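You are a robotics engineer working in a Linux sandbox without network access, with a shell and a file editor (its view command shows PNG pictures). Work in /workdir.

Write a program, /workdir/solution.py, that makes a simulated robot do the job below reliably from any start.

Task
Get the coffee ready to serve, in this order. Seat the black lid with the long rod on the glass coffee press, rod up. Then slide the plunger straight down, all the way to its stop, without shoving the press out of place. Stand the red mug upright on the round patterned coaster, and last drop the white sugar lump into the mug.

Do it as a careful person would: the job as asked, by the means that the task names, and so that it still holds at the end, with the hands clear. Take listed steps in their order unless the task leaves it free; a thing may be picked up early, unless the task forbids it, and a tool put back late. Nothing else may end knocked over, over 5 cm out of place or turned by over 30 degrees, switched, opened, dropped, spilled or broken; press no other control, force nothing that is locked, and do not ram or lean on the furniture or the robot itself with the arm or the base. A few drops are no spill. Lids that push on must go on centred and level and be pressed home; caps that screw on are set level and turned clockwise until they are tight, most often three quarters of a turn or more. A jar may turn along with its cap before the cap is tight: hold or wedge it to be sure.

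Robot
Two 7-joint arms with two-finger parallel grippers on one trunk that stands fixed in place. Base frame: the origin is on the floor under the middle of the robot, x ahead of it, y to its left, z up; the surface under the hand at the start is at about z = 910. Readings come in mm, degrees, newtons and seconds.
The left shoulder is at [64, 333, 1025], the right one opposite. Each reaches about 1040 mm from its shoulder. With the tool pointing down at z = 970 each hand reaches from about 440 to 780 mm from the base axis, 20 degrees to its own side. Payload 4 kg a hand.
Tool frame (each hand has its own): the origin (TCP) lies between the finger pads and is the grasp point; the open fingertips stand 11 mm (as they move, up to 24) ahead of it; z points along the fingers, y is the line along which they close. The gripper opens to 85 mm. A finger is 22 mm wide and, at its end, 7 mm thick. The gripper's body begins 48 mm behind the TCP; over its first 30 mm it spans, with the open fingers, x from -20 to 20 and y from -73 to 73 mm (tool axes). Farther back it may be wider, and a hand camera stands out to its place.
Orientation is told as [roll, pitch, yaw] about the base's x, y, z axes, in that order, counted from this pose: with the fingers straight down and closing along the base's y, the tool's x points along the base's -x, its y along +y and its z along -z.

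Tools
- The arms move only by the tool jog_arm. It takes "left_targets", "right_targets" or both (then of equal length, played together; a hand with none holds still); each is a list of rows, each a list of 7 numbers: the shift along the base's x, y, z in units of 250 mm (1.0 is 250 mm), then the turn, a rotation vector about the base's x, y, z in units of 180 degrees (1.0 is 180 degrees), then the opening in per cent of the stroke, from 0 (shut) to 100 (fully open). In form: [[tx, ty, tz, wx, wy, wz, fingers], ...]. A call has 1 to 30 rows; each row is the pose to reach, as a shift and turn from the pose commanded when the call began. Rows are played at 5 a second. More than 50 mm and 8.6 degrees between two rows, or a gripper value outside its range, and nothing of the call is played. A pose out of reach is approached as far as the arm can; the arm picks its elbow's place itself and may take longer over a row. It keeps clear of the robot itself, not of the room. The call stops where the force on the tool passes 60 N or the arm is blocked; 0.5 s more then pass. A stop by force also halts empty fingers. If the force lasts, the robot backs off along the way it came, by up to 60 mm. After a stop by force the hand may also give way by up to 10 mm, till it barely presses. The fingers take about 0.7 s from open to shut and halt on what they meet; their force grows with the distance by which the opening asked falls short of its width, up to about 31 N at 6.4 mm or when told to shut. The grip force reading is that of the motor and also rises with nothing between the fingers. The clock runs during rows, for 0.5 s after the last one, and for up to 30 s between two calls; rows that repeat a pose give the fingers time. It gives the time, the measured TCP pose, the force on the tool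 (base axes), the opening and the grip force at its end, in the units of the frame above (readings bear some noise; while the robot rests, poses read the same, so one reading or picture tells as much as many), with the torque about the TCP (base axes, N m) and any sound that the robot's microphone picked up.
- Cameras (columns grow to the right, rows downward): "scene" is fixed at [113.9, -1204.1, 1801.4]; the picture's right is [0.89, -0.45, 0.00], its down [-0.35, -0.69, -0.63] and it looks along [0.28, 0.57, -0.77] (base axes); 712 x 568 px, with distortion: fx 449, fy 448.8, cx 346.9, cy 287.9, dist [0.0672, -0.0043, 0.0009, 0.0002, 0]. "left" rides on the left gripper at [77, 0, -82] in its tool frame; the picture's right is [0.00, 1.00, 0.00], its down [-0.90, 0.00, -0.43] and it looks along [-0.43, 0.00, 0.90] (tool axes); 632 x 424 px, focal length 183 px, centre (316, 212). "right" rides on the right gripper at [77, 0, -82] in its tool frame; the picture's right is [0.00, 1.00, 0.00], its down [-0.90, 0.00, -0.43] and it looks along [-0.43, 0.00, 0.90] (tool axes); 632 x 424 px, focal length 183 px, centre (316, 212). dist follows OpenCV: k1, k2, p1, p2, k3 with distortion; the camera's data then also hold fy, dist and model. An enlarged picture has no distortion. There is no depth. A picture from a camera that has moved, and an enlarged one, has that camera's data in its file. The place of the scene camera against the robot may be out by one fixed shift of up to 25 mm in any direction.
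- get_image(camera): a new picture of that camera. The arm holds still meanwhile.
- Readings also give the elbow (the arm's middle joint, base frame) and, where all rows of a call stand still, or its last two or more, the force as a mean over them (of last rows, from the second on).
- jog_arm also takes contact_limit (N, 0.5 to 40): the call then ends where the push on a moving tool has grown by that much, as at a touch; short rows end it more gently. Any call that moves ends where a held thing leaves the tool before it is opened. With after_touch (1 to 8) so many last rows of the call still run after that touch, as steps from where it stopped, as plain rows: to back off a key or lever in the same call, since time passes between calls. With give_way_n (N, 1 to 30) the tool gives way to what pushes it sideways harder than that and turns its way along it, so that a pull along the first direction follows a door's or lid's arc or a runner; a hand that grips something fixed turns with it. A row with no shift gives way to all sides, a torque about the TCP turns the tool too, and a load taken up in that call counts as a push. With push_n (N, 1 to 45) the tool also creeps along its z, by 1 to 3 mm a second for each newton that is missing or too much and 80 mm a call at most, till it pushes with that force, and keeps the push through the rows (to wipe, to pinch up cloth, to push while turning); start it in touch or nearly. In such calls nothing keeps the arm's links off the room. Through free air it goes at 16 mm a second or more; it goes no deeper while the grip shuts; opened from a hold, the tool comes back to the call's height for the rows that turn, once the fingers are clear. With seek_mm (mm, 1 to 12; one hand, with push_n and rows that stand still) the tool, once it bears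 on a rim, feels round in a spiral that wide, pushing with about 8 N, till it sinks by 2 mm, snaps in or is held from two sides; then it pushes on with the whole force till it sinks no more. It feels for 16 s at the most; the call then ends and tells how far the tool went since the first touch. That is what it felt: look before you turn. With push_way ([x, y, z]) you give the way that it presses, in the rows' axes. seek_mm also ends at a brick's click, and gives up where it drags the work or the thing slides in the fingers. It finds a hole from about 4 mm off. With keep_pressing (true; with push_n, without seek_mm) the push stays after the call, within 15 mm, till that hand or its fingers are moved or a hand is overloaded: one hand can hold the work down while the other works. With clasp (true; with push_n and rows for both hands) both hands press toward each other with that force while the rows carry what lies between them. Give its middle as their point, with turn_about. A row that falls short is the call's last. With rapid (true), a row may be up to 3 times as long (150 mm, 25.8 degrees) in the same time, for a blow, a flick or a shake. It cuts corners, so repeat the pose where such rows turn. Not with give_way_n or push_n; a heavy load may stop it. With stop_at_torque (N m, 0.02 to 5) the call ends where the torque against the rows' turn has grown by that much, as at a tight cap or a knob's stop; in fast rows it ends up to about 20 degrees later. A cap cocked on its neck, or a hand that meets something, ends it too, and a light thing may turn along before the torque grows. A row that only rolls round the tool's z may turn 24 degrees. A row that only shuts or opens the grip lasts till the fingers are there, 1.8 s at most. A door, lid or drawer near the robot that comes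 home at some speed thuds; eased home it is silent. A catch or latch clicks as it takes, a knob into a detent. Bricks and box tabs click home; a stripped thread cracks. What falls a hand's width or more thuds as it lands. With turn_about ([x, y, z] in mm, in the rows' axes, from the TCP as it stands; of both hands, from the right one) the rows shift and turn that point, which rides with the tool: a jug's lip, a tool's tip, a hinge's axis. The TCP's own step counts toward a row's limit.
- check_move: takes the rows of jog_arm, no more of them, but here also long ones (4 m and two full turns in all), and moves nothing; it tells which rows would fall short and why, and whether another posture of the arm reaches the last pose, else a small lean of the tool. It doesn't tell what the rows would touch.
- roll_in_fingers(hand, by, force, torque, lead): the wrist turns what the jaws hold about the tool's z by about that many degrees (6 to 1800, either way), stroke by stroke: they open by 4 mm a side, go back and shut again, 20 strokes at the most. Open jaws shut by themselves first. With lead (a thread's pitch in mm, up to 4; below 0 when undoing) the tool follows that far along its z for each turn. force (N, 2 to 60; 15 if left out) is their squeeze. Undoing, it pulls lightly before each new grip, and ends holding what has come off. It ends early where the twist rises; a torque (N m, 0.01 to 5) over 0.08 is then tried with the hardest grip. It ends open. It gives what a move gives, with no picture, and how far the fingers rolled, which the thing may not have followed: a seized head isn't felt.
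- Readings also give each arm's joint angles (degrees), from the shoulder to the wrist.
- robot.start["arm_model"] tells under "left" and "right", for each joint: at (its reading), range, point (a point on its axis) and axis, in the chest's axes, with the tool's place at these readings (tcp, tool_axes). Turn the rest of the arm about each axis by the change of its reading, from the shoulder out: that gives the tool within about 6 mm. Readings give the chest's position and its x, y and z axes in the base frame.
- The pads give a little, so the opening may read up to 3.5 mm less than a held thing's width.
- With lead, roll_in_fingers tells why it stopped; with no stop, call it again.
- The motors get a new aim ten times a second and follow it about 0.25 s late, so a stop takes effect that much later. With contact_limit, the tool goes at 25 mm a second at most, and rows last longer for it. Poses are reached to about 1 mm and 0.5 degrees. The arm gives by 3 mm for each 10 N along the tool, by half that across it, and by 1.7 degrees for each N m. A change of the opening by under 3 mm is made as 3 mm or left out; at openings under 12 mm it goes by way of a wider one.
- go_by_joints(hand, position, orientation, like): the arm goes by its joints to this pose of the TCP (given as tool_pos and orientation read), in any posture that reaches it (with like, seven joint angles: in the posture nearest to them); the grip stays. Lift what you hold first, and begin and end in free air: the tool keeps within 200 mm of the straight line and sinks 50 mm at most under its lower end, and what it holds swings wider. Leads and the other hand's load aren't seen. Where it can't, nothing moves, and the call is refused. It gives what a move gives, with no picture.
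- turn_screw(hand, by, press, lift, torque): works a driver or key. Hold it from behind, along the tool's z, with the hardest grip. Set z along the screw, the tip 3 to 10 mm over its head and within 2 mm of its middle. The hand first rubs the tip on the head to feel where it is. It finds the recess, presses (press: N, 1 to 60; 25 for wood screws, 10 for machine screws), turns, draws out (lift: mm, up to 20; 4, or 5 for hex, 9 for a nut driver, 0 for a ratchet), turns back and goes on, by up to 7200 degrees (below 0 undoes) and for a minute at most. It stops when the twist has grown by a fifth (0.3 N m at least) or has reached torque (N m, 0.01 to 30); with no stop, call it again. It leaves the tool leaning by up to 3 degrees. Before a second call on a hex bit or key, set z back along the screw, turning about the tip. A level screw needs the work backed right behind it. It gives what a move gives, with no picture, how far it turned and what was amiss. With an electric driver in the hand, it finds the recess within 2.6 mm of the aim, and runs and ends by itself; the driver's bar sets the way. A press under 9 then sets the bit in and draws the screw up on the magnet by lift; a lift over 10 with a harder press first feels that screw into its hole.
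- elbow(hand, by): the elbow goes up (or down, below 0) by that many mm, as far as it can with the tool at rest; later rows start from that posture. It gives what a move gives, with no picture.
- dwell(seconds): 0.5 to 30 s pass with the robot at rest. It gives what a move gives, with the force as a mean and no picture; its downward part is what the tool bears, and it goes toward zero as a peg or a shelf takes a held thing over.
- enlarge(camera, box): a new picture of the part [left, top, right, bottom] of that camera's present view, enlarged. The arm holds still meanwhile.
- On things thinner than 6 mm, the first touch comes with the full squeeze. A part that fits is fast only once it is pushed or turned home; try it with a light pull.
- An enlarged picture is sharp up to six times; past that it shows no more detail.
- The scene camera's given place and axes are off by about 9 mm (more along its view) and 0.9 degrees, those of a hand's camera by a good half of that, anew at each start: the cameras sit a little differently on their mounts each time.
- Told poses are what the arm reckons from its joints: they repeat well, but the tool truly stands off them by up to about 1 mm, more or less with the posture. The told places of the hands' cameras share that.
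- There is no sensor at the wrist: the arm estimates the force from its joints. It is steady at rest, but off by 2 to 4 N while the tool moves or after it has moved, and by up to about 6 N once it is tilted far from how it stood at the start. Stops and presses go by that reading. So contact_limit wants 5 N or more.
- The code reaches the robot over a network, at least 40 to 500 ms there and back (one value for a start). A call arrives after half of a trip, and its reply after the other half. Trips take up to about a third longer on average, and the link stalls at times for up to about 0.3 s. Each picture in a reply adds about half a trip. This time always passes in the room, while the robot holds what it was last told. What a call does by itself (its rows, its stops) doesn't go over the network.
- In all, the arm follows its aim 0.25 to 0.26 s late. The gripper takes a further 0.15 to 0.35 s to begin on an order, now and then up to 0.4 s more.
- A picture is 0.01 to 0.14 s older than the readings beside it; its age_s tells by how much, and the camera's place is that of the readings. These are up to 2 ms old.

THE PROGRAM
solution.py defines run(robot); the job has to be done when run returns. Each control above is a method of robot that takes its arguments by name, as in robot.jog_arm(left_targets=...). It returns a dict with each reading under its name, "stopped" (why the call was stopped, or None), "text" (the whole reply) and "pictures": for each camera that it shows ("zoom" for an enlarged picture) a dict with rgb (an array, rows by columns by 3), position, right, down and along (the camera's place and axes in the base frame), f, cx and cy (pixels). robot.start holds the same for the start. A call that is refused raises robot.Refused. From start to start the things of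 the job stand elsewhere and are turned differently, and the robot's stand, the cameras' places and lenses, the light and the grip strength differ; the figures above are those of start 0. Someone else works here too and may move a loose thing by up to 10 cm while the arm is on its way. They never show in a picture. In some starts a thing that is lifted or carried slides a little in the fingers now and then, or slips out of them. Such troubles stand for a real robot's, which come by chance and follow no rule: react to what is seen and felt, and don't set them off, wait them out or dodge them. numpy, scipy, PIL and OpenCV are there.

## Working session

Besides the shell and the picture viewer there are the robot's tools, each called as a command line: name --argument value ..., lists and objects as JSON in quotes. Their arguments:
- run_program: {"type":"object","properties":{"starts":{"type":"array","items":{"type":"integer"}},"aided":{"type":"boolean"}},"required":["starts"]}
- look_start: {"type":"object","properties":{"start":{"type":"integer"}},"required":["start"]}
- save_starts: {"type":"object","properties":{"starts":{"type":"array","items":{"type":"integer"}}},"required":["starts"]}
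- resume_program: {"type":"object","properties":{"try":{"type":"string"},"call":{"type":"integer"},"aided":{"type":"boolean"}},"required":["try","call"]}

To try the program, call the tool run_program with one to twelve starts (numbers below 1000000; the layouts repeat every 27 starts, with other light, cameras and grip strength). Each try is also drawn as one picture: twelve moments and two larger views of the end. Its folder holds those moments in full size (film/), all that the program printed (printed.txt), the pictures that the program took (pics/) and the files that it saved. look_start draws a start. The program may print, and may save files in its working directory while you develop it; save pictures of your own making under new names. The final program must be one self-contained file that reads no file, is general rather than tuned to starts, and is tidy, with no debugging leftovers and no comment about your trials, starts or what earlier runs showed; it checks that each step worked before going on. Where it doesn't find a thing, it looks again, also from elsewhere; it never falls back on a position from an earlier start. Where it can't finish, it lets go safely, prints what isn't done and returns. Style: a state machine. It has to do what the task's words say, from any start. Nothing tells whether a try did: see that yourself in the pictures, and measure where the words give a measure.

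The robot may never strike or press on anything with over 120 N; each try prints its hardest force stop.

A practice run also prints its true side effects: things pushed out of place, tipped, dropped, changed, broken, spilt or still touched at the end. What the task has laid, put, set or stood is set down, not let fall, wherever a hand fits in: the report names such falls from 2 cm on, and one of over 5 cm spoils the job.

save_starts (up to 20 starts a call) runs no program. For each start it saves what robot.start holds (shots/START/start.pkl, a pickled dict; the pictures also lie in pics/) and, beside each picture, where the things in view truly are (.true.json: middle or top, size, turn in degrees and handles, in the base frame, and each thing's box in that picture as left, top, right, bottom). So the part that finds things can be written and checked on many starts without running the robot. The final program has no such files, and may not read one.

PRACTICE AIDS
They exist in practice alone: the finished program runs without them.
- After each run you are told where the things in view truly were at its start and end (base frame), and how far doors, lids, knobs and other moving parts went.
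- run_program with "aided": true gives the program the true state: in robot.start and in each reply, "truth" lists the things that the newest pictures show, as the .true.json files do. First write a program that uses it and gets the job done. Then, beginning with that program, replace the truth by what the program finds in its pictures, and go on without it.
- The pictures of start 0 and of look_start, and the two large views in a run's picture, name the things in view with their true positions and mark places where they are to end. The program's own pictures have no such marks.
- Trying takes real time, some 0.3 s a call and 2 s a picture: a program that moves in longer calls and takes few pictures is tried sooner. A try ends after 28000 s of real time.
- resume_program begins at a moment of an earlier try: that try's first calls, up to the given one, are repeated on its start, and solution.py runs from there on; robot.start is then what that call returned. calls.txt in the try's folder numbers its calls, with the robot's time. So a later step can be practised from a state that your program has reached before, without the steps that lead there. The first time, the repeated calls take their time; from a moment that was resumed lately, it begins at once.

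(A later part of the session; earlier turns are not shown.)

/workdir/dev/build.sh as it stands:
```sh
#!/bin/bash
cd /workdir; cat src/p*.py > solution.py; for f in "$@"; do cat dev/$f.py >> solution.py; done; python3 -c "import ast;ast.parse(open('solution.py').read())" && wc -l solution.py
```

resume_program --try "037_start114" --call 61 --aided true

```text
start 114: the program ran to its end; ended at 137 s after 7 calls; force stops 0; side effects: none; picture: runs/053_start114/film.png
truly, at the start (base frame, mm): cafetiere lid middle [471.0, 367.0, 930.0], turned 57.0 degrees; cafetiere middle [321.0, 527.0, 992.0], turned 150.0 degrees; cafetiere plunger middle [471.0, 367.0, 1002.0], slid to 0.5 (shut 0.0, open 130.0); mug middle [689.0, 383.0, 955.0], turned 145.0 degrees; coaster middle [885.0, 464.0, 913.0], turned 101.0 degrees; sugar lump middle [651.0, 526.0, 916.0], turned -132.0 degrees; pepper mill head middle [292.0, 638.0, 1144.0], turned to 0.0 degrees (shut 0.0, open 360.0); pepper mill middle [292.0, 638.0, 1012.0], turned 0.0 degrees; radio tuning knob middle [313.0, 736.0, 1206.0], turned to 0.0 degrees (shut 0.0, open 180.0); radio volume knob middle [251.0, 736.0, 1206.0], turned to 0.0 degrees (shut 0.0, open 140.0); spice jar middle [243.0, 600.0, 952.0], turned 0.0 degrees; spice jar middle [412.0, 630.0, 975.0], turned 0.0 degrees; oil bottle middle [477.0, 600.0, 1005.0], turned 0.0 degrees; radio middle [282.0, 780.0, 1235.0], turned 0.0 degrees; vinegar bottle middle [552.0, 600.0, 1042.0], turned 0.0 degrees; recipe tin lid middle [307.0, 785.0, 1098.0], turned 0.0 degrees
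truly, at the end (base frame, mm): cafetiere lid middle [461.0, 367.0, 931.0], turned 56.0 degrees; cafetiere middle [321.0, 527.0, 992.0], turned 150.0 degrees; cafetiere plunger middle [460.0, 366.0, 1001.0], slid to 1.9 (shut 0.0, open 130.0); mug middle [689.0, 383.0, 955.0], turned 145.0 degrees; coaster middle [885.0, 464.0, 913.0], turned 101.0 degrees; sugar lump middle [651.0, 526.0, 916.0], turned -132.0 degrees; oil bottle middle [477.0, 600.0, 1005.0], turned 0.0 degrees; vinegar bottle middle [552.0, 600.0, 1042.0], turned 0.0 degrees; spice jar middle [412.0, 630.0, 975.0], turned 0.0 degrees; pepper mill head middle [292.0, 638.0, 1144.0], turned to 0.0 degrees (shut 0.0, open 360.0); pepper mill middle [292.0, 638.0, 1012.0], turned 0.0 degrees; spice jar middle [243.0, 600.0, 952.0], turned 0.0 degrees; narrow drawer middle [372.0, 498.0, 780.0], slid to 0.0 (shut 0.0, open 400.0); sauce bottle middle [537.0, 700.0, 1020.0], turned 0.0 degrees; radio tuning knob middle [313.0, 736.0, 1206.0], turned to 0.0 degrees (shut 0.0, open 180.0); oil bottle middle [462.0, 770.0, 1055.0], turned 0.0 degrees
truly, parts that move: cafetiere plunger slides from 0 (shut) to 130 (open) mm: 0.5 at the start, 0.3 to 1.9 on the way, 1.9 at the end; pepper mill head turns from 0 (shut) to 360 (open) degrees: 0 at the start, 0 to 0 on the way, 0 at the end; radio tuning knob turns from 0 (shut) to 180 (open) degrees: 0 at the start, 0 to 0 on the way, 0 at the end; radio volume knob turns from 0 (shut) to 140 (open) degrees: 0 at the start, 0 to 0 on the way, 0 at the end; pan drawer slides from 0 (shut) to 400 (open) mm: 0 at the start, 0 to 0 on the way, 0 at the end; narrow drawer slides from 0 (shut) to 400 (open) mm: 0 at the start, 0 to 0 on the way, 0 at the end
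from [ 472.  368. 1063.    5.   35.] 4.4
before [(-11, 967.0, 1)]
after [ 436.  364. 1112.] [(25, 931.0, 1)]
```

resume_program --try "040_start213" --call 68 --aided true

```text
start 213: the program ran to its end; ended at 136 s after 7 calls; force stops 0; side effects: none; picture: runs/054_start213/film.png
truly, at the start (base frame, mm): cafetiere lid middle [758.0, 283.0, 930.0], turned 163.0 degrees; cafetiere middle [321.0, 477.0, 992.0], turned 150.0 degrees; cafetiere plunger middle [758.0, 283.0, 1002.0], slid to 0.5 (shut 0.0, open 130.0); mug middle [522.0, 350.0, 955.0], turned -126.0 degrees; coaster middle [1027.0, 357.0, 913.0], turned 129.0 degrees; sugar lump middle [830.0, 422.0, 916.0], turned 66.0 degrees; pepper mill head middle [292.0, 588.0, 1144.0], turned to 0.0 degrees (shut 0.0, open 360.0); pepper mill middle [292.0, 588.0, 1012.0], turned 0.0 degrees; radio tuning knob middle [313.0, 686.0, 1206.0], turned to 0.0 degrees (shut 0.0, open 180.0); radio volume knob middle [251.0, 686.0, 1206.0], turned to 0.0 degrees (shut 0.0, open 140.0); spice jar middle [243.0, 550.0, 952.0], turned 0.0 degrees; oil bottle middle [477.0, 550.0, 1005.0], turned 0.0 degrees; spice jar middle [412.0, 580.0, 975.0], turned 0.0 degrees; vinegar bottle middle [552.0, 550.0, 1042.0], turned 0.0 degrees; radio middle [282.0, 730.0, 1235.0], turned 0.0 degrees; recipe tin lid middle [307.0, 735.0, 1098.0], turned 0.0 degrees
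truly, at the end (base frame, mm): cafetiere lid middle [753.0, 283.0, 931.0], turned 163.0 degrees; cafetiere middle [321.0, 477.0, 992.0], turned 150.0 degrees; cafetiere plunger middle [752.0, 284.0, 1001.0], slid to 1.9 (shut 0.0, open 130.0); mug middle [522.0, 350.0, 955.0], turned -126.0 degrees; coaster middle [1027.0, 357.0, 913.0], turned 129.0 degrees; sugar lump middle [830.0, 422.0, 916.0], turned 66.0 degrees; vinegar bottle middle [552.0, 550.0, 1042.0], turned 0.0 degrees; cooking spoon middle [817.0, 626.0, 1053.0], turned -178.0 degrees; cooking spoon middle [815.0, 651.0, 1049.0], turned 177.0 degrees; pan drawer middle [762.0, 444.0, 777.0], slid to 0.0 (shut 0.0, open 400.0); oil bottle middle [477.0, 550.0, 1005.0], turned 0.0 degrees; utensil crock middle [842.0, 650.0, 995.0], turned 0.0 degrees; cooking spoon middle [869.0, 665.0, 1051.0], turned 0.0 degrees; sauce bottle middle [537.0, 650.0, 1020.0], turned 0.0 degrees
truly, parts that move: cafetiere plunger slides from 0 (shut) to 130 (open) mm: 0.5 at the start, 0.3 to 1.9 on the way, 1.9 at the end; pepper mill head turns from 0 (shut) to 360 (open) degrees: 0 at the start, 0 to 0 on the way, 0 at the end; radio tuning knob turns from 0 (shut) to 180 (open) degrees: 0 at the start, 0 to 0 on the way, 0 at the end; radio volume knob turns from 0 (shut) to 140 (open) degrees: 0 at the start, 0 to 0 on the way, 0 at the end; pan drawer slides from 0 (shut) to 400 (open) mm: 0 at the start, 0 to 0 on the way, 0 at the end; narrow drawer slides from 0 (shut) to 400 (open) mm: 0 at the start, 0 to 0 on the way, 0 at the end
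from [ 759.  282. 1063.   -4.   35.] 4.4
before [(-6, 966.0, 1)]
after [ 723.  285. 1113.] [(30, 931.0, 1)]
```

resume_program --try "046_start224" --call 115 --aided true

```text
start 224: the program ran to its end; ended at 238 s after 9 calls; force stops 0; side effects: none; picture: runs/055_start224/film.png
truly, at the start (base frame, mm): cafetiere lid middle [417.0, -527.0, 930.0], turned 127.0 degrees; cafetiere middle [527.0, -271.0, 992.0], turned 60.0 degrees; cafetiere plunger middle [417.0, -527.0, 1002.0], slid to 0.5 (shut 0.0, open 130.0); mug middle [552.0, -853.0, 955.0], turned -57.0 degrees; coaster middle [399.0, -906.0, 913.0], turned 59.0 degrees; sugar lump middle [405.0, -645.0, 916.0], turned 120.0 degrees; vinegar bottle middle [600.0, -502.0, 1042.0], turned -90.0 degrees; pepper mill head middle [638.0, -242.0, 1144.0], turned to 0.0 degrees (shut 0.0, open 360.0); oil bottle middle [600.0, -427.0, 1005.0], turned -90.0 degrees; spice jar middle [600.0, -193.0, 952.0], turned -90.0 degrees; pepper mill middle [638.0, -242.0, 1012.0], turned -90.0 degrees; spice jar middle [630.0, -362.0, 975.0], turned -90.0 degrees; radio volume knob middle [736.0, -201.0, 1206.0], turned to 0.0 degrees (shut 0.0, open 140.0); radio tuning knob middle [736.0, -263.0, 1206.0], turned to 0.0 degrees (shut 0.0, open 180.0); sauce bottle middle [700.0, -487.0, 1020.0], turned -90.0 degrees
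truly, at the end (base frame, mm): cafetiere lid middle [450.0, -401.0, 931.0], turned 166.0 degrees; cafetiere middle [527.0, -271.0, 992.0], turned 60.0 degrees; cafetiere plunger middle [450.0, -402.0, 1001.0], slid to 2.5 (shut 0.0, open 130.0); mug middle [552.0, -853.0, 955.0], turned -57.0 degrees; coaster middle [399.0, -906.0, 913.0], turned 59.0 degrees; sugar lump middle [405.0, -645.0, 916.0], turned 120.0 degrees; vinegar bottle middle [600.0, -502.0, 1042.0], turned -90.0 degrees; oil bottle middle [600.0, -427.0, 1005.0], turned -90.0 degrees; pepper mill head middle [638.0, -242.0, 1144.0], turned to 0.0 degrees (shut 0.0, open 360.0); spice jar middle [630.0, -362.0, 975.0], turned -90.0 degrees; pepper mill middle [638.0, -242.0, 1012.0], turned -90.0 degrees; sauce bottle middle [700.0, -487.0, 1020.0], turned -90.0 degrees; spice jar middle [600.0, -193.0, 952.0], turned -90.0 degrees; radio tuning knob middle [736.0, -263.0, 1206.0], turned to 0.0 degrees (shut 0.0, open 180.0); oil bottle middle [770.0, -412.0, 1055.0], turned -90.0 degrees; radio volume knob middle [736.0, -201.0, 1206.0], turned to 0.0 degrees (shut 0.0, open 140.0)
truly, parts that move: cafetiere plunger slides from 0 (shut) to 130 (open) mm: 0.5 at the start, 0.5 to 3 on the way, 2.5 at the end; pepper mill head turns from 0 (shut) to 360 (open) degrees: 0 at the start, 0 to 0 on the way, 0 at the end; radio volume knob turns from 0 (shut) to 140 (open) degrees: 0 at the start, 0 to 0 on the way, 0 at the end; radio tuning knob turns from 0 (shut) to 180 (open) degrees: 0 at the start, 0 to 0 on the way, 0 at the end; pan drawer slides from 0 (shut) to 400 (open) mm: 0 at the start, 0 to 0 on the way, 0 at the end; narrow drawer slides from 0 (shut) to 400 (open) mm: 0 at the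 start, 0 to 0 on the way, 0 at the end
from [ 460. -397. 1104.   27.   35.] 4.8
before [(-6, 971.0, 7)]
after [ 427. -415. 1155.] [(27, 931.0, 1)]
```

```bash
cd /workdir && dev/build.sh && grep -c "truth\|open(" solution.py; grep -c "^def run" solution.py; awk 'length>100' solution.py | wc -l; diff dev/solution_046.py solution.py; cp solution.py dev/solution_056.py && rm -rf dev/src_056 && cp -r src dev/src_056 && md5sum solution.py
```

```text
1522 solution.py
0
1
0
78a79,82
> def drawn_back(pose, by):
>     return pose_of(pose[:3] - by * unit(pose[3]), *pose[3:])
> 
> 
772a777
> KNOB_SINK, KNOB_BACK = 12.0, 36.0                # the palm's way out from under the lid's knob
1110,1112c1115,1116
<     def release(self, opening):
<         """Open the fingers. The lid's knob may overhang the palm, so draw back from under it."""
<         load, self.load = self.load, None
---
>     def let_go(self, rise, opening=STROKE, back=0):
>         """Open the fingers clear of what they hold, draw them `back`, and then straight up."""
1114,1119c1118,1120
<         if load and load.name == "lid":
<             self.arm.lower(self.arm.aim - 20 * unit(self.arm.pose[3]), 8)
< 
<     def let_go(self, rise, opening=STROKE):
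<         """Open the fingers clear of what they hold and draw them straight up."""
<         self.release(opening)
---
>         self.load = None
>         if back:
>             self.arm.lower(drawn_back(self.arm.pose, back), 8)
1133c1134,1135
<         if self.holds_load():
---
>         held = self.load.name if self.holds_load() else None
>         if held:
1139c1141,1145
<         self.release(opening)
---
>         self.arm.grip(opening)
>         self.load = None
>         if held == "lid":    # once shifted, it may hang on the open palm by its knob
>             self.arm.lower(raised(self.arm.pose, -KNOB_SINK), 8)
>             self.arm.lower(drawn_back(self.arm.pose, KNOB_BACK), 8)
1202a1209,1213
>     def rod_grips(self, lid, tilt):
>         """Options for gripping the rod that leave room to let go of it again."""
>         return [(cost, [grip, above, drawn_back(raised(grip, -KNOB_SINK), KNOB_BACK)])
>                 for cost, (grip, above) in self.headings(lid, COUNTER + ROD_GRIP, tilt, (0, 100))]
> 
1213c1224
<                 (4 * abs(tilt - 35), self.headings(lid, COUNTER + ROD_GRIP, tilt, (0, 100)),
---
>                 (4 * abs(tilt - 35), self.rod_grips(lid, tilt),
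1293c1304
<         self.let_go(SEATED + KNOB_TOP + 35 - self.arm.place[2])
---
>         self.let_go(SEATED + KNOB_TOP + 35 - self.arm.place[2], back=20)
42e74d42af67bb95372fff1b1de61344  solution.py
```

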